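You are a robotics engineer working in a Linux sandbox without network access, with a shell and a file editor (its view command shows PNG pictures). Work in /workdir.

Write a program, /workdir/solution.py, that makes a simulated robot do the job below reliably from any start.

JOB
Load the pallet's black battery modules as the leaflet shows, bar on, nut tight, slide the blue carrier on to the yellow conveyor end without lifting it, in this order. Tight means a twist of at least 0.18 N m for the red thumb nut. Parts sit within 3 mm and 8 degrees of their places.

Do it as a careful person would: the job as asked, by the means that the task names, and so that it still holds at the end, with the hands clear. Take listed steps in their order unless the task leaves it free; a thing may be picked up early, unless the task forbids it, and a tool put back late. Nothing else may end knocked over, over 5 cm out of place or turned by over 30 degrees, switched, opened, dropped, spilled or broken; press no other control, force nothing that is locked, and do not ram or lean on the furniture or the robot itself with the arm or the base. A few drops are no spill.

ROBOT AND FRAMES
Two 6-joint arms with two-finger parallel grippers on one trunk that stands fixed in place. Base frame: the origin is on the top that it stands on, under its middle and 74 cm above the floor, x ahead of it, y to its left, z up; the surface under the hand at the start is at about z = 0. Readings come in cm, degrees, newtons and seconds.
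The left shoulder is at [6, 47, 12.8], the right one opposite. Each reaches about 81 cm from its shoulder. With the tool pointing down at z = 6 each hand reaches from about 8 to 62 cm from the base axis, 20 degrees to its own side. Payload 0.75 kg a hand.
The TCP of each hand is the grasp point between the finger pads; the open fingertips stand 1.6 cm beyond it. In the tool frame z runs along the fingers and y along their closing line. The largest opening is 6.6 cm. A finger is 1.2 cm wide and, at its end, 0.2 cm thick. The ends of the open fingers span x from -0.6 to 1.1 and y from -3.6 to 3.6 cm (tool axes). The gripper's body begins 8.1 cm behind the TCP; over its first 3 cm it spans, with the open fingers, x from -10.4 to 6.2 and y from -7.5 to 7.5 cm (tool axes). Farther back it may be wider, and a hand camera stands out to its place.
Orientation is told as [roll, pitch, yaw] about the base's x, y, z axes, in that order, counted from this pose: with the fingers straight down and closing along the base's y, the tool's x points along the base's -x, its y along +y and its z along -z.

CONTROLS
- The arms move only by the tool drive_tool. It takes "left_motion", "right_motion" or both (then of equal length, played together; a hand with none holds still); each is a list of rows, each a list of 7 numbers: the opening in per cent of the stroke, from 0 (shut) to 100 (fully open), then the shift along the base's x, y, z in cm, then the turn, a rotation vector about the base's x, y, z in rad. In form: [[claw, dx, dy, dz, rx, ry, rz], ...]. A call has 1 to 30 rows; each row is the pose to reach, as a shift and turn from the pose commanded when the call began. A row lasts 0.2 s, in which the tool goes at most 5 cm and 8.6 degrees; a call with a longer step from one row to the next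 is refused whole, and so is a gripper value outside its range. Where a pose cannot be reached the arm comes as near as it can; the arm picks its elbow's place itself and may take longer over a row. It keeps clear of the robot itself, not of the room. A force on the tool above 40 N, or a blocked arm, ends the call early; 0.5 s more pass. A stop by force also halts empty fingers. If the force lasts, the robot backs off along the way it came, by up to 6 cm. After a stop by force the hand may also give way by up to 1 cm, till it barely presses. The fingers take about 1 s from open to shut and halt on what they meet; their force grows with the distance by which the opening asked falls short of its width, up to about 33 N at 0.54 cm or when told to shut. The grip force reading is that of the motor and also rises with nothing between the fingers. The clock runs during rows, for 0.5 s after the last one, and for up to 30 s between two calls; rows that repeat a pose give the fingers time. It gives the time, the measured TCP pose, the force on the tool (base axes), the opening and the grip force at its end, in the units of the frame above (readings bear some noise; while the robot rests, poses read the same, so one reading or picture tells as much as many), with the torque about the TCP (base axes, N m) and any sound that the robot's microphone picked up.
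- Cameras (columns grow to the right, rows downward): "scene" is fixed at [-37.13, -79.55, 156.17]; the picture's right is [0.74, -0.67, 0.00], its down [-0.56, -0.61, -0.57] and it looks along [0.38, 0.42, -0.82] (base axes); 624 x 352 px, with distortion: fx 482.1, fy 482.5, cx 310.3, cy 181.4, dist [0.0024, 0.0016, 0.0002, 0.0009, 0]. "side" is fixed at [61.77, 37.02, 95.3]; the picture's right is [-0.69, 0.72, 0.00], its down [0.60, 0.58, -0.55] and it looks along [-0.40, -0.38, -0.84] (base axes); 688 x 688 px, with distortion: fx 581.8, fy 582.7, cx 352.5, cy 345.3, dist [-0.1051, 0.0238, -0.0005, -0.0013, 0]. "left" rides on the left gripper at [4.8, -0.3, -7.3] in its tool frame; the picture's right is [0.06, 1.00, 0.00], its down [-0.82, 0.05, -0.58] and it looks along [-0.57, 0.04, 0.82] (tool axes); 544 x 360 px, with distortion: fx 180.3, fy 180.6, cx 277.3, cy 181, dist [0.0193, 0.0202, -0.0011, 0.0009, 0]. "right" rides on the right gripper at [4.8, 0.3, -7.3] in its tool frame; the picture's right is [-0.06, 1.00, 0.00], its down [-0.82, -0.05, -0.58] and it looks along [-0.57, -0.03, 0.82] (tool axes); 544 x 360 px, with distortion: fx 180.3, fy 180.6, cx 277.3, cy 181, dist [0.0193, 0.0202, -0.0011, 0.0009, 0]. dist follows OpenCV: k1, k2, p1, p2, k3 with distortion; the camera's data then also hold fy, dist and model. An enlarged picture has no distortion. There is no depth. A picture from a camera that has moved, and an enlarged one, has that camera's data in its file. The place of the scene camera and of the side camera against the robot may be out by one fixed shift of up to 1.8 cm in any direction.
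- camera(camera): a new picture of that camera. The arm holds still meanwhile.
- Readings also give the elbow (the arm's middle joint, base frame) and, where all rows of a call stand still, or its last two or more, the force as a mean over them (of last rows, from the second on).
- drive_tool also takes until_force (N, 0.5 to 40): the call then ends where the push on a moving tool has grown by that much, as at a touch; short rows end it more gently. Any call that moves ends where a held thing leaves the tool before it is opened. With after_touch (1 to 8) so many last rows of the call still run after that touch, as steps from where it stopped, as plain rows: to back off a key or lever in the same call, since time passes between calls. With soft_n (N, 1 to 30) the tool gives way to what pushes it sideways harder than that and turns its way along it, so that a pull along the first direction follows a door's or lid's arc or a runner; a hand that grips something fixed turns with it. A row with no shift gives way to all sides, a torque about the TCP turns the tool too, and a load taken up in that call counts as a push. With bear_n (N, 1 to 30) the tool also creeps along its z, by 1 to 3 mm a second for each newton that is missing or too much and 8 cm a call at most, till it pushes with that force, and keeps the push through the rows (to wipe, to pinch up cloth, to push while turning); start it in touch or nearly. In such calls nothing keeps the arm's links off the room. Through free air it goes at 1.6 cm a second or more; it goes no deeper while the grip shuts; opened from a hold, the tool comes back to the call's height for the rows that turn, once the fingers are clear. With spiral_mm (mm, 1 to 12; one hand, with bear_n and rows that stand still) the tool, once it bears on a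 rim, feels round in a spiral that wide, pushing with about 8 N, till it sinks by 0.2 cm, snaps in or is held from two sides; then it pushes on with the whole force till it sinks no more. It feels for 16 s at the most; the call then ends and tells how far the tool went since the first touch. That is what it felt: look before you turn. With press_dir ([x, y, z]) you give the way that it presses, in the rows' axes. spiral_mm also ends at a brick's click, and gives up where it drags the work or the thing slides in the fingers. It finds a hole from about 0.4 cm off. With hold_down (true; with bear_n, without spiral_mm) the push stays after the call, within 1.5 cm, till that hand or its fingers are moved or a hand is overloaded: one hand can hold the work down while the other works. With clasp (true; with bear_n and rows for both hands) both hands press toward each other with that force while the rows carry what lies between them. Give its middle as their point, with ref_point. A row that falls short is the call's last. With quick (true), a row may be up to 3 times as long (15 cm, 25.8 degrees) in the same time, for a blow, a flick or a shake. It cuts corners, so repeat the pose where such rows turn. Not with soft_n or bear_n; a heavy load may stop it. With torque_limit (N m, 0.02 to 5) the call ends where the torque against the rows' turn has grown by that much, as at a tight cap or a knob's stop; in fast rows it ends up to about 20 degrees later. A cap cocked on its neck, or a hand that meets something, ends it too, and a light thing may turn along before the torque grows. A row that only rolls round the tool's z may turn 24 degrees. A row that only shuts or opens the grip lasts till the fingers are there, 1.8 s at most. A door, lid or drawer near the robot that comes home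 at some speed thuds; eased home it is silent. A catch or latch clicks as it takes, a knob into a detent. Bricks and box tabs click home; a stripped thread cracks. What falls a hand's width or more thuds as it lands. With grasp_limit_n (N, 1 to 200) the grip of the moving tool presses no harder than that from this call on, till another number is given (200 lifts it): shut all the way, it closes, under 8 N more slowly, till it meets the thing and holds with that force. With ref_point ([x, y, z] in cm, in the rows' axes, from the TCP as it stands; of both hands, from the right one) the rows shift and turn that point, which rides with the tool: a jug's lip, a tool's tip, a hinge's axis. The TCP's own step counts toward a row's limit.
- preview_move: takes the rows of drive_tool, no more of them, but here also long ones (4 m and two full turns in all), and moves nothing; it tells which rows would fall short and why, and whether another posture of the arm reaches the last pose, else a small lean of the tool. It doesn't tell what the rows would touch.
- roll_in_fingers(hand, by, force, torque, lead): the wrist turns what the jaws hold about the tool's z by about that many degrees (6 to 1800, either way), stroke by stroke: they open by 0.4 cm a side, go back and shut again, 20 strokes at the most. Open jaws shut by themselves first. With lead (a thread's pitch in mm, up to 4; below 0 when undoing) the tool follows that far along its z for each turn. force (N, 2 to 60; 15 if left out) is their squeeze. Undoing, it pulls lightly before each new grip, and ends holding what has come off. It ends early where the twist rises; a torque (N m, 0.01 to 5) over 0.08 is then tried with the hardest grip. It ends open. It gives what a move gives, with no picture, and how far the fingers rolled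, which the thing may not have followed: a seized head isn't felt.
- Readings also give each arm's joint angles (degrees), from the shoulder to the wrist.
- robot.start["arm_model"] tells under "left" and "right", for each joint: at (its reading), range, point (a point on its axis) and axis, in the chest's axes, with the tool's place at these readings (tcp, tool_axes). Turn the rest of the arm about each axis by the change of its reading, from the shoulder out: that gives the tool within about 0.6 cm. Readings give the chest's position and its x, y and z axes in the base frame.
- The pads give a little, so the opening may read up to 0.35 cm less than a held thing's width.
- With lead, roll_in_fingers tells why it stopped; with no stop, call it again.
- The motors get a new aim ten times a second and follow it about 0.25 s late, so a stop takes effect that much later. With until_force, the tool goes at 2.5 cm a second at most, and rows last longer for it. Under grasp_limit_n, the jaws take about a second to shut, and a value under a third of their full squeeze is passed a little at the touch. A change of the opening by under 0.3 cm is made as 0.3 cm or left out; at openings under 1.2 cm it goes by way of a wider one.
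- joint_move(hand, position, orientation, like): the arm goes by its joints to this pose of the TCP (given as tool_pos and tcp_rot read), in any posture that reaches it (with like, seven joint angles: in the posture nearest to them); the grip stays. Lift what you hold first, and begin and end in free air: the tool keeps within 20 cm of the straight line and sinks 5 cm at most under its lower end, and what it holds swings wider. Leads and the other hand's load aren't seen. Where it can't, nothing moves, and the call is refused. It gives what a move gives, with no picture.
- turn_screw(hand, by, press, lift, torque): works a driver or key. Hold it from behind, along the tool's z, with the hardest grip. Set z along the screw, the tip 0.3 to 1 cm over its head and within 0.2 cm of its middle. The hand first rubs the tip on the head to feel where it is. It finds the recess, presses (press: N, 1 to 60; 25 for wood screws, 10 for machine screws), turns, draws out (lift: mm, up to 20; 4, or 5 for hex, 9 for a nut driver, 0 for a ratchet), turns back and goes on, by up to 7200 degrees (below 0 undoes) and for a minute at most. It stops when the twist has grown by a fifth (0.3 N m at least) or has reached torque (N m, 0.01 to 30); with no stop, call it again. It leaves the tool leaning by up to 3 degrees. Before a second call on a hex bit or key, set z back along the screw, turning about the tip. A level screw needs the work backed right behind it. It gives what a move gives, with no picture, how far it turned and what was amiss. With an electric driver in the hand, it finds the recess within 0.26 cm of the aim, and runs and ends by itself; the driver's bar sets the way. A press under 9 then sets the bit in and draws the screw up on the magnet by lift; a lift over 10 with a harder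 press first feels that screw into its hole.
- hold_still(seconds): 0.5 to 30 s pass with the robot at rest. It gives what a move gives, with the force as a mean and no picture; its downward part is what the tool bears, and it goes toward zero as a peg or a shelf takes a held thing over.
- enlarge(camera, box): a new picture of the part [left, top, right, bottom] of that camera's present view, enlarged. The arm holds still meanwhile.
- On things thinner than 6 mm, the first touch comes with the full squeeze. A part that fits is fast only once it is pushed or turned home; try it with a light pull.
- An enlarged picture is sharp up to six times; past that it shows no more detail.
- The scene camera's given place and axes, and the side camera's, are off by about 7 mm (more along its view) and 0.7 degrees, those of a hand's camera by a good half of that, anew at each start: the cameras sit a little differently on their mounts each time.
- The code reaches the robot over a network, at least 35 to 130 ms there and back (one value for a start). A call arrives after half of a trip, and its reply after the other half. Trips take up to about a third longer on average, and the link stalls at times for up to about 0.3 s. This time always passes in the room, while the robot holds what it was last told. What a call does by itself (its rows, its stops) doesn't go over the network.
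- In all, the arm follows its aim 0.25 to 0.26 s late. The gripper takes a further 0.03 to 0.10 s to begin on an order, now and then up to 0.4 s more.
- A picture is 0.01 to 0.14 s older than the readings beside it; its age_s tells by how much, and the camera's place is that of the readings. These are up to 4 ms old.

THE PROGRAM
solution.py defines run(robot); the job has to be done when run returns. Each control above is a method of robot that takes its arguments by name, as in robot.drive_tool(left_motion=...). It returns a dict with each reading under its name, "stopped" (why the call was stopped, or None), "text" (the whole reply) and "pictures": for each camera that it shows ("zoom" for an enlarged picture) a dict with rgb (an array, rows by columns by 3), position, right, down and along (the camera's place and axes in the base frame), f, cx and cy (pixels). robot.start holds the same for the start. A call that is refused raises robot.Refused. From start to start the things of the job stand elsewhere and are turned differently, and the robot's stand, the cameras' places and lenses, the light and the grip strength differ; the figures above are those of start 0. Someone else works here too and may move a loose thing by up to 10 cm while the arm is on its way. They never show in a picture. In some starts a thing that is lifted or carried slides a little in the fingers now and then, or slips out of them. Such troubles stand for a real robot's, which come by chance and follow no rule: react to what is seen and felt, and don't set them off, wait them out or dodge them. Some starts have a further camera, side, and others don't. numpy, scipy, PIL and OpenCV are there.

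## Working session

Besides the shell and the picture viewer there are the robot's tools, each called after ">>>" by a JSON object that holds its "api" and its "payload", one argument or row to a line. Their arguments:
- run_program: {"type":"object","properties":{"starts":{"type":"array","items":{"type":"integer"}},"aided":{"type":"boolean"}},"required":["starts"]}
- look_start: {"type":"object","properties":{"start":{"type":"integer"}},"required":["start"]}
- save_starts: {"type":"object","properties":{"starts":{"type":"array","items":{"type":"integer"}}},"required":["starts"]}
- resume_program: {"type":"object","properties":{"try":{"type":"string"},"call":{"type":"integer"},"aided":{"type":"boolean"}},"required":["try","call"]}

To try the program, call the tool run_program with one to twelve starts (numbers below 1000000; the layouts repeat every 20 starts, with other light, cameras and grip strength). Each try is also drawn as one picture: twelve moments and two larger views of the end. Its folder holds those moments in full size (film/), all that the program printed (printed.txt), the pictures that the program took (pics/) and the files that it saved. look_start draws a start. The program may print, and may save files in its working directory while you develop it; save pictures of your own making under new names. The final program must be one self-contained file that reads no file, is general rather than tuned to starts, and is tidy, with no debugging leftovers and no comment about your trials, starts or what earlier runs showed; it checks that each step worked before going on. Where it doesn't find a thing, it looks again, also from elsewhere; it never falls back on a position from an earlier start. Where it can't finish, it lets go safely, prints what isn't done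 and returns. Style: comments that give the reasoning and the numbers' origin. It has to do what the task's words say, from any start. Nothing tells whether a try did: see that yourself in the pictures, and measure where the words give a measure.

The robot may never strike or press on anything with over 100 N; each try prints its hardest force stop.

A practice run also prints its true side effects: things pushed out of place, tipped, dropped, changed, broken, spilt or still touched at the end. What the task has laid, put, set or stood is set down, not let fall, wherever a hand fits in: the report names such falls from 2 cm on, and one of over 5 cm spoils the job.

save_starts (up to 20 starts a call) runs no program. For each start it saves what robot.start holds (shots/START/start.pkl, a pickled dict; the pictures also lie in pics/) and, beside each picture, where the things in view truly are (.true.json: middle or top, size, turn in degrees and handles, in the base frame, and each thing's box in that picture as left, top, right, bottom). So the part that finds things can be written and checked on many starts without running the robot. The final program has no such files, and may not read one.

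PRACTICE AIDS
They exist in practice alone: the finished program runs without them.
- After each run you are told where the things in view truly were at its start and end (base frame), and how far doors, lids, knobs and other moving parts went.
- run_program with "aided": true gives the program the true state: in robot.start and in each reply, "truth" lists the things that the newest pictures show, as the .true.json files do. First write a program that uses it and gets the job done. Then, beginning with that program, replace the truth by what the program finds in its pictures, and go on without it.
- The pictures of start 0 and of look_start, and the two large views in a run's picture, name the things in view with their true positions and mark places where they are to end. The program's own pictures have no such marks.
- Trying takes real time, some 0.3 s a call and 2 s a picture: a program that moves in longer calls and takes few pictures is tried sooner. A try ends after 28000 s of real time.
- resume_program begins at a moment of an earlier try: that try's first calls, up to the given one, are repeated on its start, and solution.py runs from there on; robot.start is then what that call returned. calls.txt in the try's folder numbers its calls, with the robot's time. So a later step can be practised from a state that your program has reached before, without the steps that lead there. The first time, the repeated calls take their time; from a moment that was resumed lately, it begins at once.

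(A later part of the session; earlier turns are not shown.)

```bash
cd /workdir && cat src/a_base.py src/d_parts.py src/e_cell.py
```

```text
"""Load the battery modules into the carrier, clamp them and send the carrier down the conveyor.

The fits are far tighter (0.5 to 0.8 mm a side) than the arms' readings are true (1 cm, 3
degrees). So each arm first calibrates itself on the carrier's pocket rims, and every grasp and
every insertion is aimed with an enlarged picture of the hand's camera, taken just before it.
Lengths are in cm, poses are 4 x 4 matrices in the base frame unless another frame is named.
"""
from functools import cached_property, partial
from itertools import chain, product

import cv2
import numpy as np
from numpy.linalg import inv, norm
from scipy.optimize import least_squares
from scipy.spatial.transform import Rotation

# ---------------------------------------------------------------------------------------------
# The parts' own measures, triangulated from enlarged pictures. Where they stand is never assumed.

# Carrier frame: on the post's axis, level with the pocket rims, y along the conveyor.
RIM_Z = 7.05                        # height of the rims over the bench
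RIM_IN, RIM_OUT = 2.563, 2.8        # radii of a rim's flat top; inside it lies a 2 mm lead-in
POCKET_DEPTH = 1.57
# The leaflet's order: the far row (step 2), then the near row (step 3).
POCKETS = [(x, y) for x in (4.0, -4.0) for y in (-9.9, -3.3, 3.3, 9.9)]
PLATE = (7.5, 13.5)                 # half width and half length
STUD_TOP = 9.44
STUD_R, STUD_FLAT = 0.4, 0.3        # radii of the M8 stud and of its flat end (45 degree chamfer)
POST_R = 0.85                       # round the corners of the 1.2 cm square post
RAIL_X, RAIL_Z = 8.0, 5.6           # the middle of the conveyor's rails, and their height
STOP_T = 1.45                       # from the yellow stop's back to a carrier that touches it
STOP_Z = 6.8                        # the stop's height
# Module frame: middle of its top, the lid's line along y, the label toward -x. The leaflet shows
# all lines along the bar, so a loaded module has the carrier's axes.
MODULE_R, MODULE_H = 2.3, 8.6
LID_R, LID_Z = 1.745, -0.2          # the lid lies sunk ...
LIP_R, LIP_Z = 1.84, -0.02          # ... inside this lip
SEAT_Z = MODULE_H - POCKET_DEPTH    # top of a seated module, in the carrier frame
TRAY_RIM = 6.0                      # height of the rim of the pallet's tray
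TRAY_TOP = 12.6                     # top of a module that stands in the pallet's tray
# Bar frame: middle of its top face, y along it. Nut frame: middle of its top face.
BAR_W, BAR_L, BAR_T, BAR_HOLE = 5.0, 24.4, 1.0, 1.3
NUT_R, NUT_H, BRASS_R, BORE_R = 1.5, 1.4, 0.727, 0.426
NUT_FREE = 0.65                     # so far the nut slips over the stud before its thread begins
CLAMPED_Z = SEAT_Z + BAR_T + NUT_H  # top of the tight nut, in the carrier frame
REST_Z = 5.0                        # the rest that holds the bar and the nut ready

# The gripper, in the tool frame.
STROKE = 6.6
TIP_X, TIP_Z = (-0.19, 0.8), 1.5    # the two corners of a fingertip, as the hand's camera sees them
PAD_X = 0.3                         # the middle of a pad
SQUEEZE = 0.9                       # asked this far under a thing's width, the grip is hardest
MAST_R = 5.0                        # the foot of the robot's own mast, at the origin
UP = np.array([0.0, 0.0, 1.0])
DOWN = np.diag([-1.0, 1.0, -1.0])   # the tool's axes with the fingers straight down


class Trouble(Exception):
    """The job can't go on."""


class Mishap(Exception):
    """A step went wrong: see how things stand, and try again."""


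# ---------------------------------------------------------------------------------------------
# Poses

def rot(vector):
    return cv2.Rodrigues(np.asarray(vector, float))[0]


def about_z(degrees):
    return rot(UP * np.radians(degrees))


def frame(axes=np.eye(3), place=(0, 0, 0)):
    pose = np.eye(4)
    pose[:3, :3], pose[:3, 3] = axes, place
    return pose


def at(pose, points):
    return np.asarray(points, float) @ pose[:3, :3].T + pose[:3, 3]


def gap(a, b):
    """Shift and rotation vector that lead from pose a to pose b."""
    turn = Rotation.from_matrix(b[:3, :3] @ a[:3, :3].T).as_rotvec()
    return np.concatenate([b[:3, 3] - a[:3, 3], turn])


def shifted(pose, step):
    return frame(rot(step[3:]) @ pose[:3, :3], pose[:3, 3] + step[:3])


def raised(pose, height):
    return frame(pose[:3, :3], pose[:3, 3] + UP * height)


def heading(pose):
    """Turn about the vertical in degrees, taken from y, which a lean of the tool leaves level."""
    return np.degrees(np.arctan2(-pose[0, 1], pose[1, 1]))


def levelled(pose):
    return frame(about_z(heading(pose)), pose[:3, 3])


def tilt(pose):
    return np.degrees(np.arccos(np.clip(abs(pose[2, 2]), 0, 1)))


def apart(a, b):
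    """Level distance between two poses."""
    return norm(a[:2, 3] - b[:2, 3])


def tool_axes(yaw, lean=0.0):
    """Fingers down, turned by yaw, and leaning forward about their closing line for more reach."""
    return about_z(yaw) @ rot([0, -np.radians(lean), 0]) @ DOWN


def unit(v):
    return v / np.maximum(norm(v, axis=-1, keepdims=True), 1e-9)


def spread(level, height, lean, yaw):
    """Covariance of a pose from its standard deviations in cm and degrees."""
    return np.diag(np.array([level, level, height, *np.radians([lean, lean, yaw])]) ** 2)


STILL = spread(0.01, 0.01, 0.01, 0.01)      # for a fit that only tests a pose


# ---------------------------------------------------------------------------------------------
# The three kinds of part: how each looks and how it may be held

class Part:
    STANDING = spread(0.5, 0.2, 0.5, 5)     # how well a pose is known before the fit
    HELD = spread(0.5, 0.7, 6, 8)           # a part may have slid in the fingers
    turns, symmetry = (0,), (0,)            # yaws that tell it apart, and yaws that don't
    held_turns = (0,)
    least = 0.55                            # share of its edges that has to be in sight ...
    sure = 0.7                              # ... and share of those that has to fit
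    widest = 340                            # pixels of the hand's picture that are enlarged at most

    def __init__(self):
        self.opening = min(self.width + 0.9, STROKE)
        self.loose = []                     # poses of those that stand about, not yet fitted
        self.lost = []                      # places where one went missing
        self.source = None                  # where the last one was taken from

    def spot(self, view, expected, reach, cov, turns=(0,), scales=(1,), top=2):
        """Poses of such parts within reach of the expected pose, the best first."""
        images, fits = self.images(view), []
        per_cm = np.clip(view.focus[0] / norm(view.eye(expected)), 4, min(24, 170 / reach))
        starts = scan(view, expected, self.sketch(), reach, per_cm, turns, scales, top, images)
        for start in starts + [expected] * (reach <= 2):
            fit = track(view, start, cov, self.edges(view, start), widths=(8, 5, 3), images=images)
            if fit.share > 0.4:
                edges = self.edges(view, fit.pose)
                fit = track(view, fit.pose, cov, edges, widths=(3, 2, 2), images=images)
                if (fit.share > self.sure and fit.count > self.least * len(edges)
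                        and self.check(view, fit.pose)):
                    fits.append(fit)
        return [self.turned(view, fit.pose) for fit in sorted(fits, key=lambda fit: -fit.count)]

    def span(self):
        """Points that a picture of the held part has to take in."""
        return circle(UP * 0, self.radius + 0.6, 8, 1)[:, :3]

    def images(self, view):
        return [view.grey]

    def check(self, view, pose):
        return True

    def turned(self, view, pose):
        return pose

    def standing(self, view, pose):
        """The pose of a part that stands about; the fit's small tilt is only noise."""
        return levelled(pose)

    def grips(self, source):
        """(cost, the tool's pose in the part's frame), with the pads' middle on the part's axis."""
        for lean in self.leans:
            for yaw in self.yaws:
                axes = tool_axes(yaw, lean)
                for extra, depth in enumerate(self.depths):
                    depth = min(depth, source[2, 3] - 0.3)
                    place = -UP * depth - axes @ (self.pad, 0, TIP_Z)
                    yield 0.06 * abs(lean) + extra, frame(axes, place)


class Module(Part):
    name = "module"
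    width, height, radius, weight = 2 * MODULE_R, MODULE_H, MODULE_R, 2.8
    tops = (TRAY_TOP, MODULE_H, RIM_Z + SEAT_Z)
    sure = 0.83                             # strict, since a foot is round and much like a lid
    # 2.5 cm deep, the fingers' wedge still fits between two modules of a row.
    leans, yaws, depths, pad = (0, 6, 12, 18), range(-180, 180, 6), (2.5,), PAD_X

    def images(self, view):
        """The lid is bluer than the glossy lip round it, and where it glares itself, brighter."""
        return [view.bluish, view.grey]

    def sketch(self):
        return circle(UP * LID_Z, LID_R - 0.02, 40, -1)

    def edges(self, view, pose):
        """The lid's outline; seen at a slant, the lip cuts off some of its near side."""
        edges = circle(UP * LID_Z, LID_R, 72, -1)
        sight = view.eye(pose) - edges[:, :3]
        slant = -(edges[:, 6:9] * sight).sum(1) / abs(sight[:, 2])
        cut = np.clip(slant * (LIP_Z - LID_Z) - (LIP_R - LID_R), 0, 0.3)
        edges[:, :3] += edges[:, 6:9] * cut[:, None]
        return edges

    def check(self, view, pose):
        """A pocket far below has the size of a lid, but no black lip round it."""
        lip = at(pose, circle(UP * 0, 2.05, 24, 1)[:, :3])
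        return is_blue(*sample(view.rgb, view.pix(lip)).T).mean() < 0.5

    def turned(self, view, pose):
        """The pose turned by less than a quarter turn, so that y runs along the lid's rib."""
        angles = np.arange(-90, 90, 1.0)
        strip = np.stack(np.broadcast_arrays(np.linspace(-0.3, 0.3, 25)[:, None],
                                             np.linspace(-1.35, 1.35, 40), LID_Z + 0.04), axis=-1)
        pixels = view.pix(at(pose, np.array([strip @ about_z(angle).T for angle in angles])))
        # Averaged along the rib's own direction, its two edges stay sharpest.
        score = sum((np.diff(sample(image, pixels).mean(axis=2), axis=1) ** 2).sum(axis=1)
                    for image in self.images(view))
        score = cv2.GaussianBlur(np.tile(score, 3)[None], (0, 0), 1.5)[0, len(angles):-len(angles)]
        return pose @ frame(about_z(angles[np.argmax(score)]))

    def standing(self, view, pose):
        """The rib has two ends, which the label tells apart; else keep to what was known."""
        known = [old for old in self.loose if apart(old, pose) < 1.2]
        ends = [levelled(pose) @ frame(about_z(turn)) for turn in (0, 180)]
        return max(ends, key=lambda end: self.label_vote(view, end)
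                   + 1.2 * np.sign(end[:3, 0] @ (known[0] if known else np.eye(4))[:3, 0]))

    def label_vote(self, view, pose):
        """Above 0 where the label is seen at its place, below 0 where that place is seen bare."""
        angles = np.radians(np.arange(-40, 41, 8))
        out = np.c_[-np.cos(angles), np.sin(angles), 0 * angles]
        sight = view.eye(pose) - MODULE_R * out
        slope = sight[:, :2] / (sight[:, 2:] + 4.4)     # the label is 4.4 cm below the top
        # Seen along the wall, within 4 degrees, the label shrinks to a sliver that tells nothing.
        facing = (slope * out[:, :2]).sum(axis=1) > np.maximum(0.3 * norm(slope, axis=1), 0.07)
        depths = np.array([1.8, 3.9, 4.4, 4.9])         # bare wall, then three times the label
        points = at(pose, MODULE_R * out[:, None] - UP * depths[:, None])
        grey = sample(view.grey, view.pix(points))
        bright = np.median(grey[:, 1:], axis=1) > 1.6 * grey[:, 0]
        # Only from steeply above is it sure that no neighbour, 1.8 cm away, hides the label.
        steep = 4.4 * norm(slope, axis=1) < 1.8
        return np.where(bright, 1, -1 * steep)[facing & view.shows(points).all(axis=1)].sum()


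class Fallen(Part):
    """A module that lies or leans. Its frame: at its middle, x level, y along it.

    It may rest on anything, so several views have to agree on its black outline.
    """
    width, height, radius = 2 * MODULE_R, MODULE_H - 1.5, MODULE_H / 2
    tops = (MODULE_R, TRAY_TOP - MODULE_H + MODULE_R)
    symmetry = (0, 180)
    leans, yaws, depths, pad = (0, 12, -12, 18), (90, -90), (TIP_Z,), PAD_X
    R, HALF = MODULE_R - 0.04, MODULE_H / 2 - 0.1       # as it shows, with its rounded edges
    # The outline: the two lines where the sight grazes it, and half of each end's edge.
    ALONG = np.c_[[*np.linspace(-0.85, 0.85, 6)] * 2 + [-1] * 5 + [1] * 5]
    ROUND = np.radians(np.c_[[-90] * 6 + [90] * 6 + [-60, -30, 0, 30, 60] * 2])
    AXES = np.array([about_z(yaw) @ (0, np.cos(slope), np.sin(slope))
                     for slope in np.radians([0, 22, 45, 67])
                     for yaw in np.arange(0, 360 if slope else 180, 22.5 / np.cos(slope))])

    def contrast(self, views, middles, axes, margin):
        """For many poses at once: how much of the outline, this wide, is black on its inside."""
        total, count, middles, axes = 0, 0, middles[:, None], axes[..., None, :]
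        for view in views:
            sight = view.pose[:3, 3] - middles
            ahead = (sight * axes).sum(axis=2, keepdims=True)
            toward = unit(sight - ahead * axes)
            # Of an end that faces the camera, it is the far half that stands against the ground.
            out = (np.cos(self.ROUND) * toward * np.sign(self.HALF - self.ALONG * ahead)
                   + np.sin(self.ROUND) * np.cross(toward, axes))
            inner, outer = (view.pix(middles + self.ALONG * (self.HALF + step) * axes
                                     + (self.R + step) * out) for step in (-margin, margin))
            free = sample(view.free, inner) * sample(view.free, outer)
            step = np.clip(2 * (sample(view.black, inner) - sample(view.black, outer)), -0.3, 1)
            total, count = total + (step * free).sum(axis=1), count + free.sum(axis=1)
        return total / (count + 15)         # so that a glimpse in one view isn't enough

    def refine(self, views, middle, axis):
        """Follow the best of a shrinking cloud of poses; gives the contrast and the pose."""
        rng = np.random.default_rng(0)
        for margin in np.geomspace(0.8, 0.2, 10):
            middles = middle + rng.normal(0, 0.7 * margin, (200, 3))
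            axes = unit(axis + rng.normal(0, 0.2 * margin, (200, 3)))
            best = np.argsort(-self.contrast(views, middles, axes, margin))[:8]
            middle, axis = middles[best].mean(axis=0), unit(axes[best].mean(axis=0))
        y = axis if axis[2] > 0 else -axis
        x = unit(np.cross(y, UP))
        pose = frame(np.c_[x, y, np.cross(x, y)], middle)
        for height in self.tops:            # on the bench or the tray's floor it can only be level
< truncated lines 308-339 >
...y[:, 10:]) - grey[:, 5:-5]   # against 2 mm aside
            depth += np.median(dip * view.shows(points[:, 5:-5]), axis=0).max(initial=0)
        return depth

    def arc(self, pose, grip, pinch):
        """The tool's poses that pinch it so far from its +y end, and tip it up on the other.

        They go by 15 degrees and end 4 mm inside the true arc, so that the other end stays down.
        """
        edge = np.array([0, -MODULE_H / 2, -MODULE_R])
        lever = np.array([0, MODULE_H - pinch, MODULE_R + 0.2])
        points = [edge + rot((part * np.pi / 2, 0, 0)) @ (lever - (0, 0.4 * part, 0))
                  for part in np.linspace(0, 1, 7)]
        return [pose @ frame(place=point) @ grip for point in points]

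    def sweep(self, pose, grip, side):
        """The tool's poses that roll it 3 cm aside, with one fingertip just behind its top."""
        return [pose @ frame(place=(side * aside, 0, TIP_Z + 1.5)) @ grip for aside in (0.9, 4.4)]


class Bar(Part):
    name = "bar"
    width, height, radius, weight = BAR_W, BAR_T, BAR_L / 2, 2.8
    tops = (REST_Z + BAR_T, BAR_T)
    turns, symmetry, least = range(-90, 90, 3), (0, 180), 0.22
    held_turns = range(-6, 7, 3)
    widest = 480                            # only its far end tells if it has swung in the fingers
    # Held at its middle, where it balances and where the fingertips fit between the modules.
    leans, yaws, depths, pad = (0, 6, 12, 18), (-90, 90), (1.3, 0.85), PAD_X
    HOLE = rectangle(BAR_HOLE / 2, BAR_HOLE / 2, 0, (12, 12), 1)

    def sketch(self):
        return np.vstack([rectangle(BAR_W / 2, BAR_L / 2, 0, (8, 24), -1), self.HOLE[::2]])

    def edges(self, view, pose):
        return np.vstack([rectangle(BAR_W / 2, BAR_L / 2, 0, (16, 50), -1), self.HOLE])

    def check(self, view, pose):
        """Only the hole tells where along the bar the picture is."""
        return track(view, pose, STILL, self.HOLE, widths=(2.5,)).count > 0.5 * len(self.HOLE)


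class Nut(Part):
    name = "nut"
    width, height, radius, weight = 2 * NUT_R - 0.05, NUT_H, NUT_R, 0.2
    tops = (REST_Z + NUT_H, NUT_H, RIM_Z + SEAT_Z + BAR_T / 2 + NUT_H)
    symmetry = range(-180, 180, 60)
    # Held on the tool's own axis, about which the wrist will turn it, and clear of its underside.
    leans, yaws, depths, pad = (0,), range(-180, 180, 10), (NUT_H - 0.5,), 0.0

    def images(self, view):
        return [view.green]     # parts brass from red best

    def sketch(self):
        return np.vstack([circle(UP * 0, BRASS_R, 48, -1), circle(UP * 0, BORE_R, 24, 1)])

    def edges(self, view, pose):
        return self.sketch()

    def check(self, view, pose):
        ring = sample(view.rgb, view.pix(at(pose, circle(UP * 0, 1.05, 24, 1)[:, :3])))
        return is_red(*ring.T).mean() > 0.5


# ---------------------------------------------------------------------------------------------
# The work cell: what stands where, and how the hands get about in it

class Cell:
    FREE_Z = RIM_Z + STUD_TOP + TIP_Z + 2.0     # at this height an empty hand clears everything
    # Places from which a hand looks at the carrier to calibrate itself: cm back toward the
    # shoulder, cm aside, height, lean, roll and twist. They differ in every joint.
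    STANCES = [(6, 0, 29, 12, 0, 0), (2, 6, 22, 4, -10, 40), (20, 0, 23, 28, 0, 0),
               (3, -6, 23, 16, 12, -25), (0, 0, 22, 0, 0, 10), (10, 5, 27, 20, -12, 25),
               (8, -4, 25, 10, 6, -10)]

    def __init__(self, robot):
        self.robot = robot
        self.arms = self.left, self.right = Arm(robot, "left"), Arm(robot, "right")
        self.carrier = None
        self.module, self.fallen, self.bar, self.nut = Module(), Fallen(), Bar(), Nut()
        self.loaded = []        # numbers of the filled pockets
        self.pallet = []        # pillars along its edge, which matter only near a fallen module

    def seat(self, pocket, carrier=None):
        carrier = self.carrier if carrier is None else carrier
        return carrier @ frame(place=(*POCKETS[pocket], SEAT_Z))

    def cylinders(self):
        """All that stands up from the bench, as (pose of the top, radius, length)."""
        modules = self.module.loose + [self.seat(pocket) for pocket in self.loaded]
        post = (raised(self.carrier, STUD_TOP), POST_R, STUD_TOP + POCKET_DEPTH)
        return [post] + [(module, MODULE_R, MODULE_H) for module in modules]

    def pillars(self, but):
        """What a hand has to keep clear of, as (x, y, radius, top), but for the thing at a pose."""
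        rails = [(*at(self.carrier, (x, y, 0))[:2], 1.0, RAIL_Z)
                 for x in (-RAIL_X, RAIL_X) for y in np.arange(-48, 16, 1.5)]
        things = [(*top[:2, 3], radius, top[2, 3])
                  for top, radius, _ in self.cylinders() if apart(top, but) > 1.5]
        return np.array(rails + [(0, 0, MAST_R, 10)] + self.pallet + things)

    def park(self, arm):
        """Fold an arm up in front of its own shoulder, out of the other's way."""
        home = frame(DOWN, arm.points[1] * [1, 1, 0] + (19, -6 * arm.sign, 27))
        if apart(arm.pose, home) > 3:
            self.travel(arm, home, self.FREE_Z)

    def travel(self, arm, goal, height):
        """Straight up to the height, across, and straight down, as far as the reach allows."""
        def above(pose):
            high = raised(pose, max(height - pose[2, 3], 0))
            return high if arm.stretch(high) < 60.4 else arm.drawn_in(high)

        if arm.unsure:
            arm.move(above(arm.pose), pressing=True)
            arm.renew_command()
        arm.move(*[above(pose) for pose in (arm.pose, goal) if pose[2, 3] < height - 0.3], goal)

    def go(self, arm, goal, height=FREE_Z):
        self.park(self.right if arm is self.left else self.left)
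        self.travel(arm, goal, height)

    def nearer(self, pose):
        """Both arms, the one nearer to a pose first."""
        return sorted(self.arms, key=lambda arm: norm(pose[:3, 3] - arm.points[1]))

    def look_down(self, arm, middle, reach):
        """A picture from above of a strip along a pose's y, `reach` to either side of it.

        The fingers leave a band free whose middle lies 11 degrees off the tool's z, toward them.
        """
        yaw = arm.sign * ((arm.sign * heading(middle) + 127) % 180 - 127)
        if not arm.held:
            arm.opening = STROKE
        for lean in (0, 6, 12, 18, 24):
            axes, sight = tool_axes(yaw, lean), -tool_axes(yaw, lean + 11)[:, 2]
            camera = middle[:3, 3] + sight * (37.3 - middle[2, 3]) / sight[2]
            pose = frame(axes, camera - axes @ arm.mount[:3, 3])
            pose[0, 3] = max(pose[0, 3], 13)    # farther back, the hand would meet the mast
            if arm.reaches(pose):
                break
        self.go(arm, arm.drawn_in(pose))
        return arm.look(at(middle, rectangle(7, reach, 0, (2, 2), 1)[:, :3]), widest=400)

    def stance(self, arm, point, back, aside, height, lean=0, roll=0, twist=0):
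        """A pose from which the hand's camera faces a point."""
        out = unit((point - arm.points[1]) * [1, 1, 0])
        place = point * [1, 1, 0] - back * out + aside * arm.sign * np.cross(out, UP) + height * UP
        yaw = np.degrees(np.arctan2(out[1], out[0])) - arm.sign * twist
        yaw = arm.sign * np.clip(arm.sign * yaw, -120, 45)
        axes = about_z(yaw) @ rot([np.radians(-roll * arm.sign), 0, 0]) @ tool_axes(0, lean)
        return arm.drawn_in(frame(axes, place))

    def overviews(self, arm, bearings):
        """Whole pictures of the bench: from high up by a hand, then by the fixed cameras."""
        for bearing in bearings:
            point = arm.points[1] + about_z(-arm.sign * bearing)[:, 0] * 32
            self.go(arm, self.stance(arm, point, 0, 0, 32, 15))
            yield arm.look()
        self.park(arm)
        for name in ("side", "scene"):
            if name in self.robot.start["pictures"]:
                picture = self.robot.camera(camera=name)["pictures"][name]
                yield View(picture, told_pose(picture))

    def patches(self, arm, bearings, colour, height, least):
        """Poses of the patches of a colour that have at least that area, from view after view."""
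        for view in self.overviews(arm, bearings):
            for area, outline in blobs(view, (35, 0, height), 70, colour)[:3]:
                pose = long_axis_pose(outline, height)
                away = norm(pose[:2, 3] - self.nearer(pose)[0].points[1, :2])
                if area > least and away < 62:      # farther from a shoulder, no hand gets at it
                    yield pose

    def sight_carrier(self, arm, guess, stance, reach):
        """Fit the carrier's rims as an uncalibrated arm sees them; None if they aren't there."""
        try:
            self.go(arm, self.stance(arm, guess[:3, 3], *stance))
        except Mishap:
            return None
        view = arm.look(at(guess, rectangle(*PLATE, 0, (3, 5), 1)[:, :3]), margin=10 + 3 * reach)
        # Up to 6 degrees of error in the camera's aim make the carrier look 12 % nearer or farther.
        starts = scan(view, guess, rim_edges(20), reach, 8, range(-9, 10, 3),
                      np.linspace(0.88, 1.12, 7), top=4)
        fit = best_of(track(view, start, spread(2, 2, 5, 5), rim_edges(40),
                            widths=(6, 5, 4, 3, 3, 2, 2, 1.5)) for start in starts)
        if fit.share < 0.5 or fit.count < 180:
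            return None
        return arm, arm.q, inv(view.pose) @ fit.pose, fit.weight

    def sight_fingers(self, arm):
        """The share of the fingertips' outline that fits, and the tool in the camera's frame."""
        edges = finger_edges(arm.width)
        view = arm.look(at(arm.pose, edges[:, :3]), past_fingers=False)
        # The camera may sit a centimetre off, most along its view, and other edges run beside the
        # outline. So start from many places, in a picture too dim for the edges within a finger.
        steps = product((-0.45, 0, 0.45), (-0.6, 0, 0.6), np.linspace(-1.4, 1.4, 5))
        starts = [frame(place=view.pose[:3, :3] @ step) @ arm.pose for step in steps]
        fit = best_of(track(view, start, spread(0.7, 0.7, 0.7, 0.7), edges, images=[view.grey / 3],
                            widths=(40, 30, 20, 12, 6, 3, 2, 2)) for start in starts)
        return fit.share, inv(view.pose) @ fit.pose

    def get_ready(self):
        """Find the carrier, and calibrate both arms on it."""
        for arm in self.arms:
            self.park(arm)
        for patch in self.patches(self.left, (65, 85, 40), is_blue, RIM_Z - 1, 60):
            guess = frame(place=(*patch[:2, 3], RIM_Z))     # the conveyor runs across the bench
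            first = self.nearer(guess)[0]
            sight = self.sight_carrier(first, guess, self.STANCES[0], 9)
            if sight:
                break
        else:
            raise Trouble("the carrier isn't to be seen")
        sights, fingers = [sight], {}
        self.carrier, _ = calibrate([first], sights, fingers, guess)
        for arm in sorted(self.arms, key=lambda arm: arm is not first):
            best = 0.7      # one finger and the other's front edge make up this share
            for stance in self.STANCES[arm is first:]:
                known = [sight for sight in sights if sight[0] is arm]
                if len(known) >= 5 and best > 0.9:
                    break
                sight = self.sight_carrier(arm, self.carrier, stance, 3 if known else 6)
                if sight:
                    sights.append(sight)
                    share, seen = self.sight_fingers(arm) if best <= 0.9 else (0, None)
                    if share > best:
                        best, fingers[arm] = share, seen
                    self.carrier, misfit = calibrate(self.arms, sights, fingers, self.carrier)
            if sum(sight[0] is arm for sight in sights) < 3:
                raise Trouble(f"the {arm.side} hand's camera doesn't make out the carrier")
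        print(f"Calibrated on {len(sights)} pictures, with a misfit of {misfit:.1f} sigma.")

    def see_carrier(self, view, hiding=()):
        """The carrier's pose in this view, or None. It may have rolled along the conveyor."""
        cov = spread(0.3, 0.15, 0.3, 0.5)
        edges = unhidden(view, self.carrier, rim_edges(60), self.cylinders() + list(hiding))
        edges = edges[view.shows(at(self.carrier, edges[:, :3]))]
        if len(edges) < 30:
            return None
        starts = [self.carrier] + scan(view, self.carrier, edges, 2.5, 12, top=2)
        fit = best_of(track(view, start, cov, edges, widths=(4, 3, 2, 2, 1.5)) for start in starts)
        if fit.share < 0.5 or fit.count < 25:
            return None
        self.carrier = frame(about_z(heading(fit.pose)), (*fit.pose[:2, 3], RIM_Z))
        return fit.pose

    def see_stud(self, arm):
        """Correct the carrier's place by the end of its stud; False if that isn't there."""
        end = raised(self.carrier, STUD_TOP)
        view = arm.look(at(end, circle(UP * 0, 1.5, 8, 1)[:, :3]))
        flat = circle(UP * 0, STUD_FLAT, 48, 1)
        sketch = np.vstack([flat, circle(UP * (STUD_FLAT - STUD_R), STUD_R, 48, 1)])
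        images = [view.grey, -view.grey]        # bright steel may glare or look dull
        for start in scan(view, end, sketch, 0.8, 45, top=2, images=images):
            fit = track(view, start, spread(0.1, 0.03, 0.1, 0.1), flat,
                        widths=(4, 3, 3), images=images)
            if fit.count > 0.72 * len(flat):
                self.carrier = frame(self.carrier[:3, :3], (*fit.pose[:2, 3], RIM_Z))
                return True
        return False

    def find_again(self):
        """Find the carrier anew from above, by its lids or its empty pockets; gives the picture."""
        empty = [pocket for pocket in range(len(POCKETS)) if pocket not in self.loaded]
        by_lids = len(empty) <= len(self.loaded)
        pockets, height, radius, side = ((self.loaded, SEAT_Z + LID_Z, LID_R, -1) if by_lids
                                         else (empty, 0, RIM_IN, 1))
        rings = np.vstack([circle((*POCKETS[k], height), radius, 32, side) for k in pockets])
        for along in (0, -10, 10):
            middle = self.carrier @ frame(place=(0, along, 0))
            view = self.look_down(self.nearer(middle)[0], raised(middle, height), 14)
            images = self.module.images(view) if by_lids else [view.grey]
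            fit = best_of(track(view, start, spread(0.5, 0.3, 0.3, 1), rings,
                                widths=(4, 3, 2, 2), images=images)
                          for start in scan(view, middle, rings, 11, 9, images=images))
            if fit.count > 0.5 * len(rings):
                self.carrier = frame(self.carrier[:3, :3], (*fit.pose[:2, 3], RIM_Z))
                return view
        raise Trouble("the carrier is no longer to be seen")
```

```bash
cd /workdir && cat src/c_arm.py src/g_job.py
```

```text
# ---------------------------------------------------------------------------------------------
# The arms

def finger_points(width, side, length=9.6):
    """Points on a finger: a wedge that grows from its tip to the size given for the body."""
    return np.array([(x, side * (width / 2 + y), TIP_Z - h)
                     for h in np.arange(0, length + 0.01, 0.4)
                     for x in np.linspace(TIP_X[0] - 0.2 * h,
                                          TIP_X[1] + (0.22 if h < 6 else 0.33) * h, 4)
                     for y in (0, 0.2 + 0.43 * h)])


def gripper_points(width):
    """The fingers, and the undersides of their rail, of the front mount and of the camera."""
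    rail = [(x, y, -8.1) for x in (-3.5, 0, 3.5) for y in np.linspace(-7.5, 7.5, 11)]
    mount = [(x, y, -8.1) for x in np.linspace(-10.4, 6.2, 12) for y in (-3, 0, 3)]
    camera = [(x, y, -6.2) for x in (3.5, 6.2) for y in (-1.5, 1.5)]
    return np.vstack([finger_points(width, -1), finger_points(width, 1), rail, mount, camera])


def clearance(points, pillars):
    """Least distance of points from upright pillars (x, y, radius, top)."""
    pillars = np.asarray(pillars, float)
    aside = norm(points[:, None, :2] - pillars[:, :2], axis=2) - pillars[:, 2]
    return np.maximum(aside, points[:, None, 2] - pillars[:, 3]).min()


class Arm:
    """One arm. Its poses are true ones: the readings' joint angles plus calibrated offsets."""

    JOINTS = [0, 1, 3, 4, 5, 6]     # the readings list seven angles; the third joint doesn't exist
    # Friction leaves each joint this far behind its command (measured by small steps to and fro).
    BAND = np.radians([0.12, 1.0, 0.45, 0.12, 0.2, 0.16])
    # Gravity bends shoulder and elbow by this much for each cm of lever, and for each N held.
    SAG, LOAD_SAG = np.radians([[0, 0.02, 0.007, 0, 0, 0], [0, 0.0014, 0.0028, 0, 0, 0]])

    def __init__(self, robot, side):
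        self.robot, self.side = robot, side
        self.sign = 1 if side == "left" else -1
        model, chest = robot.start["arm_model"][side], np.array(robot.start["chest position"])
        self.zero = np.radians(model["at"])[self.JOINTS]
        self.limits = np.radians(model["range"])[self.JOINTS]
        self.limits[2, 0] = np.radians(14)      # the elbow is straight at 11 degrees: never flip it
        self.points = np.array(model["point"])[self.JOINTS] + chest
        self.axes = unit(np.array(model["axis"])[self.JOINTS])
        self.tool = frame(Rotation.from_matrix(np.array(model["tool_axes"]).T).as_matrix(),
                          np.array(model["tcp"]) + chest)
        self.offset = np.zeros(6)
        self.slack = np.zeros(6)                # where each joint stands in its friction band
        self.opening = STROKE                   # the opening asked for
        self.pressed = False                    # whether the command lies beyond something touched
        self.unsure = True                      # whether the command is ill known, as after a stop
        self.held, self.in_hand = None, None    # the part held, and its pose in the tool frame
        self.read(robot.start)
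        self.command = self.q                   # the joint angles of the pose last commanded
        picture = robot.start["pictures"].get(side) or robot.camera(camera=side)["pictures"][side]
        self.told_mount = inv(self.forward(self.q)) @ told_pose(picture)
        self.mount = self.told_mount
        self.whole = View(picture, told_pose(picture))

    def forward(self, q, jacobian=False):
        pose, axes, points = np.eye(4), [], []
        for axis, point, angle in zip(self.axes, self.points, q - self.zero):
            axes.append(pose[:3, :3] @ axis)
            points.append(at(pose, point))
            turn = rot(axis * angle)
            pose = pose @ frame(turn, point - turn @ point)
        pose = pose @ self.tool
        if jacobian:
            return pose, np.c_[np.cross(axes, pose[:3, 3] - np.array(points)), axes].T
        return pose

    def inverse(self, pose, q):
        """Joint angles near q for a pose, and by how much they miss it."""
        weights = np.array([1, 1, 1, 20, 20, 20])   # a turn counts as at the 20 cm of the hand
        for _ in range(40):
            now, jac = self.forward(q, jacobian=True)
            miss, jac = gap(now, pose) * weights, jac * weights[:, None]
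            if norm(miss) < 1e-3:
                break
            step = np.linalg.solve(jac.T @ jac + np.eye(6) * (0.05 + 2 * norm(miss)), jac.T @ miss)
            q = np.clip(q + step, *self.limits.T)
        return q, norm(miss)

    def stretch(self, pose):
        """From the shoulder to the wrist, 20 cm behind the TCP: 60.6 cm with the elbow straight."""
        return norm(at(pose, (0, 0, -20)) - self.points[1])

    def may_reach(self, pose):
        """A quick test. Its headings span under 180 degrees, so turns go the right way round."""
        return -126 <= self.sign * heading(pose) <= 51 and self.stretch(pose) < 60.4

    def reaches(self, pose):
        """Whether the pose leaves the elbow and the wrist room for corrections."""
        if not self.may_reach(pose):
            return False
        out = pose[:2, 3] - self.points[1, :2]
        waist = -self.sign * np.degrees(np.arctan2(out[1], out[0]))
        guess = np.radians([waist, 15, 70, 0, 95, waist + self.sign * heading(pose)])
        q, miss = self.inverse(pose, np.clip(guess, *self.limits.T))
        q = np.degrees(q)
        return miss < 0.02 and 27 < q[2] < 168 and 15 < q[4] < 122 and abs(q[5]) < 168

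    def drawn_in(self, pose):
        """The pose, moved toward the shoulder as far as it takes to be reached."""
        inward = unit((self.points[1] - pose[:3, 3]) * [1, 1, 0])
        for distance in np.arange(0, 45, 1.5):
            nearer = frame(pose[:3, :3], pose[:3, 3] + inward * distance)
            if self.reaches(nearer):
                return nearer
        raise Mishap("the arm doesn't reach that far")

    def read(self, reply):
        self.reply = reply
        turn = Rotation.from_euler("xyz", reply[self.side + "_tcp_rot"], degrees=True).as_matrix()
        told = frame(turn @ DOWN, reply[self.side + "_tool_pos"])
        # The pose is told more finely than the joint angles are.
        self.q = self.inverse(told, np.radians(reply[self.side + "_joint angles"])[self.JOINTS])[0]
        self.width = reply[self.side + "_grip_width"]

    @property
    def pose(self):
        return self.forward(self.q + self.offset)

    @property
    def push(self):
        """The upward force on the tool, the joints' friction included."""
        return self.reply[self.side + "_ft_force"][2]

    @property
    def twist(self):
        """The torque against a clockwise roll, the joint's friction included."""
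        return self.reply[self.side + "_torque"][2]

    def holding(self, pose):
        """The tool's pose that brings the held part to this one."""
        return pose @ inv(self.in_hand)

    def sag(self, q):
        weight = self.held.weight if self.held else 0
        return self.forward(q, jacobian=True)[1][2] * (self.SAG + weight * self.LOAD_SAG)

    def send(self, steps, command, **options):
        """Send steps as rows, with the opening asked for; gives why the call stopped, if it did."""
        rows = [[100 * self.opening / STROKE, *map(float, step)] for step in steps]
        self.read(self.robot.drive_tool(**{self.side + "_motion": rows}, **options))
        # A row that is out of reach also ends a call.
        fell_short = next((key for key in self.reply if "out of reach" in key), None)
        stopped = self.reply["stopped"] or fell_short
        self.command = command
        if stopped:     # the command is now where the tool was, which has sunk a little since
            self.command, self.slack, self.unsure = self.q + self.sag(self.q) / 2, np.zeros(6), True
        return stopped

    def drive(self, commands, **options):
        """Go through commanded joint angles, within a row's limits of 5 cm and 8.6 degrees."""
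        poses = [self.forward(self.command)]
        for pose in map(self.forward, commands):
            last = poses[-1]
            step = gap(last, pose)
            parts = int(max(norm(step[:3]) / 4.8, norm(step[3:]) / np.radians(8.2))) + 1
            poses += [shifted(last, step * k / parts) for k in range(1, parts + 1)]
        for first in range(0, len(poses) - 1, 30):
            steps = [gap(poses[first], pose) for pose in poses[first + 1:first + 31]]
            stopped = self.send(steps, commands[-1], **options)
            if self.held and self.width < self.held.width - 0.55:
                self.held = None
                raise Mishap("it slipped out of the fingers")
            if stopped:
                raise Mishap(stopped)

    def roll(self, degrees, **options):
        """Turn the wrist alone, clockwise as seen from above; False if that was stopped."""
        axis = self.forward(self.command)[:3, 2]
        angles = np.radians(np.linspace(0, degrees, int(abs(degrees) / 23) + 2))
        command = self.command - self.sign * angles[-1] * np.eye(6)[5]
        return not self.send([(0, 0, 0, *axis * angle) for angle in angles], command, **options)

    @property
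    def wrist(self):
        """The wrist's angle in degrees, counted like roll()."""
        return -self.sign * np.degrees(self.command[5])

    def renew_command(self):
        """Rows count from the command, so after a stop it is set anew, by an absolute move."""
        pose = self.forward(self.command)
        angles = Rotation.from_matrix(pose[:3, :3] @ DOWN).as_euler("xyz", degrees=True)
        try:
            self.read(self.robot.joint_move(hand=self.side, position=pose[:3, 3].tolist(),
                                            orientation=angles.tolist()))
        except self.robot.Refused:
            return
        self.slack = np.clip(self.command - self.q - self.sag(self.q), -self.BAND, self.BAND)
        self.unsure, self.pressed = False, True

    def move(self, *waypoints, speed=4.0, pressing=False, **options):
        """Go through the waypoints in straight lines, at `speed` cm a row.

        Each joint is commanded ahead by its sag, and by its friction band in the direction in
        which it moves. What these two leave unexplained here still holds after a short step.
        """
        q, slack, start, commands = self.q, self.slack, self.pose, []
        rest = 0 if self.pressed else self.command - q - slack - self.sag(q)
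        for goal in waypoints:
            step = gap(start, goal)
            length = max(norm(step[:3]), np.degrees(norm(step[3:])) / 1.8)
            pace = np.ones(int(length / speed) + (2 if length > 0.6 * speed else 1))
            pace[[0, -1]] = 0.5                 # gentle starts and stops keep the corners sharp
            for part in np.cumsum(pace) / pace.sum():
                ahead, miss = self.inverse(shifted(start, step * part), q + self.offset)
                if miss > 0.1:
                    raise Mishap("the arm doesn't reach that far")
                ahead = ahead - self.offset
                q, slack = ahead, np.clip(slack + 10 * (ahead - q), -self.BAND, self.BAND)
                rest = rest * np.exp(-max(length - 4, 0) / len(pace) / 8)
                commands.append(q + slack + self.sag(q) + rest)
            start = goal
        short = abs(q - self.q).max() < 0.05
        self.slack, self.pressed = slack, pressing
        self.drive(commands + commands[-1:], **options)
        if pressing:
            return
        if norm(gap(start, self.pose)[:3]) > 1.8:       # in free air it ends within 1 cm
            self.pressed = self.unsure = True
            raise Mishap("the hand was held up on its way")
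        if short:                               # a joint that stayed put didn't cross its band
            self.slack = np.clip(slack + q - self.q, -self.BAND, self.BAND)

    def settle(self, goal, point=(0, 0, TIP_Z), within=0.06):
        """Correct until a point that rides with the tool is that near its place, sideways."""
        for _ in range(4):
            miss = at(goal, point) - at(self.pose, point)
            turn = np.degrees(norm(gap(self.pose, goal)[3:]))
            if (norm(miss[:2]) < within and abs(miss[2]) < 0.12 + 2 * within
                    and turn < 0.5 + 4 * within):
                break
            if miss[2] < -0.5 and self.push > 15:
                self.pressed = True
                raise Mishap("something is in the hand's way")
            self.move(goal)

    def press(self, goal, force):
        """Go down to a pose, and command ever deeper until the soft joints push with that force."""
        for depth in (0.35, 0.9, 1.5, 2.2):
            self.move(raised(goal, -depth), speed=1.0, pressing=True)
            if self.push > force:
                break

    def grip(self, opening, force=200):
        self.opening, self.held = min(opening, STROKE), None
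        self.drive([self.command] * 3, grasp_limit_n=force)

    def holds(self, width):
        return width - 0.55 < self.width < width + 0.3      # the pads give by up to 0.35 cm

    def look(self, points=None, margin=12, widest=340, past_fingers=True):
        """A picture from the hand: whole, or enlarged to what it holds of these points."""
        if points is None:
            picture = self.robot.camera(camera=self.side)["pictures"][self.side]
        else:
            size = np.array(self.whole.grey.shape[::-1])
            pixels = np.clip(self.whole.pix(points, self.pose @ self.mount), 0, size)
            low, high = pixels.min(axis=0) - margin, pixels.max(axis=0) + margin
            # Past six times there is no more detail; under 1.6 times rims and grooves blur away.
            half = size / 2 * np.clip(((high - low) / size).max(), 1 / 6, widest / size[0])
            middle = np.clip((low + high) / 2, half, size - half)
            box = [int(round(x)) for x in (*(middle - half), *(middle + half))]
            picture = self.robot.enlarge(camera=self.side, box=box)["pictures"]["zoom"]
        self.q = self.inverse(told_pose(picture) @ inv(self.told_mount), self.q)[0]
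        view = View(picture, self.pose @ self.mount)
        for side in (-1, 1) if past_fingers else ():
            view.cover(at(self.pose, finger_points(self.width, side, 7.2)))
        return view


def calibrate(arms, sights, fingers, carrier):
    """Fit the arms' joint offsets and camera mounts, and the carrier's place, to what was seen.

    sights: (arm, joint readings, carrier in the camera's frame, weight of that fit).
    fingers: for an arm, the tool in the camera's frame, as its fingertips show it.
    """
    # What is known beforehand: offsets of about 2 degrees, mounts off by 4 mm and 0.4 degrees.
    sigma = np.concatenate([np.radians([2] * 6), [0.4] * 3, np.radians([0.4] * 3)])
    floor = spread(0.025, 0.025, 0.06, 0.05)        # what six offsets leave unexplained
    whiten = [np.linalg.cholesky(inv(inv(weight) + floor)).T for *_, weight in sights]
    finger_sigma = np.concatenate([[0.05, 0.04, 0.03], np.radians([1, 1, 0.25])])

    def unpack(x):
        parts = {arm: x[3 + 12 * k:15 + 12 * k] * sigma for k, arm in enumerate(arms)}
        place = frame(about_z(heading(carrier) + x[2]), (*(carrier[:2, 3] + x[:2]), RIM_Z))
        return place, {arm: (p[:6], shifted(arm.told_mount, p[6:])) for arm, p in parts.items()}

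    def misses(x):
        place, models = unpack(x)
        rows = [x[:3] / 10, x[3:]]
        for (arm, q, seen, _), scale in zip(sights, whiten):
            offset, mount = models[arm]
            rows.append(scale @ gap(place, arm.forward(q + offset) @ mount @ seen))
        for arm, seen in fingers.items():
            rows.append(gap(np.eye(4), models[arm][1] @ seen) / finger_sigma)
        return np.concatenate(rows)

    fit = least_squares(misses, np.zeros(3 + 12 * len(arms)))
    fit = least_squares(misses, fit.x, loss="soft_l1", f_scale=2)
    place, models = unpack(fit.x)
    for arm in arms:
        arm.offset, arm.mount = models[arm]
    return place, np.sqrt(np.mean(fit.fun ** 2))


# ---------------------------------------------------------------------------------------------
# The job

class Job(Handler):
    TWIST = 0.26            # N m: well over the 0.18 asked for; the pads slip at about 0.33
    STROKE_END = 150        # degrees: the wrist turns from minus this to plus this, of its 175

    def insert_module(self, pocket, arm, seat):
        """Aim the module's foot at the pocket, both seen in one picture, and press it home."""
        self.carry(arm, seat)
        for _ in range(3):
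            tool = arm.holding(seat)
            if not arm.may_reach(tool) or self.room(self.module, tool, self.pillars(seat)) < 0:
                raise Mishap("it sits askew in the fingers")
            arm.move(arm.holding(raised(seat, POCKET_DEPTH + self.HOVER)), speed=3)
            view = self.see_held(arm, at(seat, circle(-UP * SEAT_Z, 7, 8, 1)[:, :3]))
            carrier = self.see_carrier(view, [(arm.pose @ arm.in_hand, MODULE_R, MODULE_H)])
            if carrier is None:
                raise Mishap("its pocket isn't where it was")
            seat = self.seat(pocket, carrier)
            foot = at(arm.in_hand, -UP * MODULE_H)
            arm.settle(arm.holding(raised(seat, POCKET_DEPTH + 0.6)), foot, 0.12)
            arm.press(arm.holding(seat), 7)
            self.see_held(arm)
            # On the rim it would stand 1.4 cm or more too high.
            if abs((arm.pose @ arm.in_hand)[2, 3] - seat[2, 3]) < 0.5:
                self.let_go(arm)
                self.loaded.append(pocket)
                return
        raise Mishap("it won't go into its pocket")

    def check_module(self, pocket, view):
        """Strike a module off unless this view, or one from elsewhere, shows it seated."""
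        part, seat = self.module, self.seat(pocket)
        others = (self.look_down(self.nearer(seat)[0], seat @ frame(place=step), 8)
                  for step in ((0, 0, 0), (-3, 5, 0)))
        for view in chain([view], others):
            for seen in part.spot(view, seat, 1.5, part.STANDING)[:1]:
                if norm(gap(seat, seen)[:3]) < 0.6 and abs(heading(inv(seat) @ seen)) < 6:
                    return
        self.loaded.remove(pocket)
        self.search(part, seat)

    def load_modules(self):
        """Fill the pockets, then look at all of them; what is amiss is taken and put in again."""
        for _ in range(3):
            for pocket, (x, y) in enumerate(POCKETS):
                if pocket not in self.loaded:
                    self.fetch(self.module, (x, y, SEAT_Z), partial(self.insert_module, pocket))
            view, self.module.loose = self.find_again(), []
            for pocket in range(len(POCKETS)):
                self.check_module(pocket, view)
            if len(self.loaded) == len(POCKETS):
                return
        raise Trouble("the modules don't all sit as the leaflet shows")

    def aim_at_stud(self, arm, place, aside, aheads):
        """Hold the part beside and ahead of the stud, to see that; gives the place, corrected."""
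        on_carrier = inv(self.carrier) @ place
        forward = about_z(heading(arm.holding(place)))[:, 0]
        for ahead in aheads:
            self.carry(arm, frame(place=ahead * forward + (aside, 0, 0)) @ place)
            if self.see_stud(arm):
                return self.carrier @ on_carrier
        raise Mishap("the stud isn't where it was")

    def lay_bar(self, arm, place):
        """The hole clears the stud by 2.5 mm a side; then the post's chamfer leads it home."""
        over = STUD_TOP - SEAT_Z
        for force in (9, 13, 17):
            place = self.aim_at_stud(arm, place, -5.2, (0.5, -0.7, 2.0))
            arm.move(arm.holding(raised(place, over + self.HOVER)), speed=2)
            arm.settle(arm.holding(raised(place, over + 0.7)), arm.in_hand[:3, 3], 0.12)
            arm.press(arm.holding(place), force)
            self.see_held(arm)
            # On the chamfer it would lie 0.65 cm or more too high.
            if abs((arm.pose @ arm.in_hand)[2, 3] - place[2, 3]) < 0.35:
                self.let_go(arm)
                return
        raise Mishap("it won't go over the post")

    def fit_bar(self):
        self.fetch(self.bar, (0, 0, SEAT_Z + BAR_T), self.lay_bar)

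    def start_nut(self, arm, place):
        """Slip the nut over the stud as far as its thread, and screw it down."""
        for force in (6, 8, 10):
            place = self.aim_at_stud(arm, place, 0, (1.8, 3.0, 4.2))
            arm.move(arm.holding(raised(place, 0.8)), speed=1.5)
            arm.settle(arm.holding(raised(place, 0.45)), at(arm.in_hand, -UP * NUT_H), 0.05)
            arm.press(arm.holding(raised(place, -NUT_FREE)), force)
            self.see_held(arm)
            nut = arm.pose @ arm.in_hand
            if nut[2, 3] < place[2, 3] - NUT_FREE / 2 and apart(nut, place) < 0.4:
                try:
                    return self.tighten(arm, nut)
                finally:
                    arm.grip(self.nut.opening)
                    arm.move(raised(arm.pose, 4), speed=2.5)
                    arm.roll(-arm.wrist)
        raise Mishap("it won't go over the stud")

    def see_nut(self, arm, nut):
        """The nut on the stud, seen between the open fingers, or else from higher up."""
        for _ in range(3):
            view = arm.look(at(nut, circle(UP * 0, 2.4, 8, 1)[:, :3]))
            seen = self.nut.spot(view, levelled(nut), 1.6, self.nut.STANDING,
                                 scales=(0.92, 1, 1.08))
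            if seen:
                return levelled(seen[0])
            arm.move(raised(arm.pose, 1.5))
        raise Mishap("it isn't on the stud")

    def pull_tight(self, arm, friction):
        """Turn the seated nut on in small steps; gives the greatest twist beyond the friction."""
        best, readings = 0, [0]
        while best < self.TWIST and len(readings) < 14 and arm.wrist < 168:
            arm.roll(5)                     # the twist grows by about 0.01 N m a degree
            readings.append(arm.twist - friction)
            best = max(best, np.mean(readings[-2:]))    # two readings halve the noise
            if readings[-1] < best - 0.1:
                break                       # the pads have slipped over a lobe
        return best

    def tighten(self, arm, nut):
        """Run the held nut down by strokes of the wrist, each centred anew, and pull it tight."""
        part, friction, pulls = self.nut, [0.05], []
        seated = RIM_Z + CLAMPED_Z
        for _ in range(18):                 # its 8 mm of M8 thread take 8 strokes
            low = nut[2, 3] < seated + 0.45
            if arm.roll(self.STROKE_END - arm.wrist, torque_limit=0.12):
                friction.append(arm.twist)
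            elif low:
                pulls.append(self.pull_tight(arm, np.median(friction)))
            else:
                arm.roll(-40)               # it binds far above the bar: ease it, and go on
            arm.move(arm.pose, pressing=True)
            arm.grip(part.opening)
            arm.move(raised(arm.pose, 1))   # so that the fingertips don't sweep the bar round
            # A weak grip slips short of the twist aimed at; then twice 0.19 N m has to do.
            if pulls and (pulls[-1] > self.TWIST - 0.04 or sum(pull > 0.19 for pull in pulls) > 1):
                if self.see_nut(arm, nut)[2, 3] > seated + 0.35:
                    break
                print(f"The nut is down on the bar, and tight with {max(pulls):.2f} N m.")
                return
            arm.roll(-self.STROKE_END - arm.wrist)
            nut = self.see_nut(arm, nut)
            tool = frame(tool_axes(heading(arm.pose)), nut[:3, 3] + UP * (TIP_Z - part.depths[0]))
            arm.settle(tool, within=0.13)
            arm.grip(part.width - SQUEEZE)
            # Until the thread has caught, the nut has to be pushed on to it; then the hand only
            # follows it, by the 1 mm that a stroke takes it down.
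            if nut[2, 3] > seated + 0.6:
                arm.press(arm.pose, 5)
            else:
                arm.move(raised(arm.pose, -0.1), pressing=True)
        raise Trouble("the nut doesn't come tight on the bar")

    def fit_nut(self):
        self.fetch(self.nut, (0, 0, STUD_TOP + NUT_H), self.start_nut)

    def find_end(self, arm):
        """The carrier's place at the yellow stop, looked for down the conveyor."""
        for along in (-2.5, -1.7, -3.3):
            middle = self.carrier @ frame(place=(0, along * PLATE[1], STOP_Z - RIM_Z))
            view = self.look_down(arm, middle, 22)
            for _, outline in blobs(view, middle[:3, 3], 28, is_yellow)[:3]:
                x, y = ((outline - middle[:2, 3]) @ middle[:2, :2]).T
                # Only the stop lies between the rails. Its back is the edge that nothing mirrors.
                across = y[abs(x) < 5]
                back = across[across < across.min(initial=99) + 0.6]
                if len(back) > 25 and view.shows(at(middle, [(0, back.min() - 1, 0)])).all():
                    ahead = back.mean() + STOP_T + PLATE[1]
                    return middle @ frame(place=(0, ahead, RIM_Z - STOP_Z))
        raise Trouble("the yellow end isn't to be seen")

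    def follow_nut(self, arm):
        """Find the clamped carrier from above, by the nut on its axis."""
        for along in (0, -10, 10):
            top = self.carrier @ frame(place=(0, along, CLAMPED_Z))
            seen = self.nut.spot(self.look_down(arm, top, 11), top, 11, self.nut.STANDING)
            if seen:
                self.carrier = frame(self.carrier[:3, :3], (*seen[0][:2, 3], RIM_Z))
                return
        raise Trouble("the loaded carrier isn't to be seen")

    def walk(self, arm, end):
        """Hold the carrier by its bar and walk it up to the stop, at the height where it stands."""
        # Across the bar between the two leading pairs of modules, the fingertips just above them.
        grip = frame(tool_axes(90), (0, (POCKETS[0][1] + POCKETS[1][1]) / 2, SEAT_Z + 0.25 + TIP_Z))
        arm.opening = STROKE
        self.go(arm, raised(self.carrier @ grip, 3))
        nut = self.see_nut(arm, raised(self.carrier, CLAMPED_Z))
        tool = frame(self.carrier[:3, :3], nut[:3, 3] - UP * CLAMPED_Z) @ grip
        arm.move(raised(tool, 1.3), tool, speed=1.5)
        arm.settle(tool, within=0.15)
        arm.grip(BAR_W - SQUEEZE)
        if not arm.holds(BAR_W):
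            raise Mishap("the fingers missed the bar")
        in_hand = inv(arm.pose) @ frame(end[:3, :3], (*nut[:2, 3], RIM_Z))
        # 5 cm a second; the last cm at half that, and 0.8 cm of the soft joints' give more.
        for short, speed in (1.0, 1.0), (-0.8, 0.4):
            goal = end @ frame(place=(0, short, -0.1))
            arm.move(goal @ inv(in_hand), speed=speed, pressing=True)
        self.carrier = frame(end[:3, :3], (*(arm.pose @ in_hand)[:2, 3], RIM_Z))

    def send_off(self):
        arm = self.right
        end = self.find_end(arm)
        for _ in range(5):
            self.follow_nut(arm)
            if at(inv(end), self.carrier[:3, 3])[1] < 0.4:
                print("The carrier stands on the yellow end, against the stop.")
                return
            try:
                self.walk(arm, end)
            except Mishap as mishap:
                print(f"The carrier: {mishap}.")
            arm.grip(STROKE)
            arm.move(raised(arm.pose, 3), speed=1.5)
        raise Trouble("the carrier doesn't stay at the stop")

    def withdraw(self):
        """Set down what a hand still holds, and take both hands clear."""
        for arm in self.arms:
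            if arm.held:
                self.put_aside(arm)
        for arm in self.arms:
            arm.grip(max(arm.opening, min(arm.width + 0.9, STROKE)))
            self.park(arm)


def run(robot):
    job = Job(robot)
    steps = [("finding the carrier", job.get_ready), ("loading the modules", job.load_modules),
             ("putting the bar on", job.fit_bar), ("tightening the nut", job.fit_nut),
             ("sliding the carrier", job.send_off)]
    for number, (_, step) in enumerate(steps):
        try:
            step()
        except (Trouble, Mishap, robot.Refused) as trouble:
            print(f"Stopped: {trouble}. Not done: {', '.join(name for name, _ in steps[number:])}.")
            break
    try:
        job.withdraw()
    except (Mishap, robot.Refused) as trouble:
        print(f"The hands couldn't be taken clear: {trouble}.")
```

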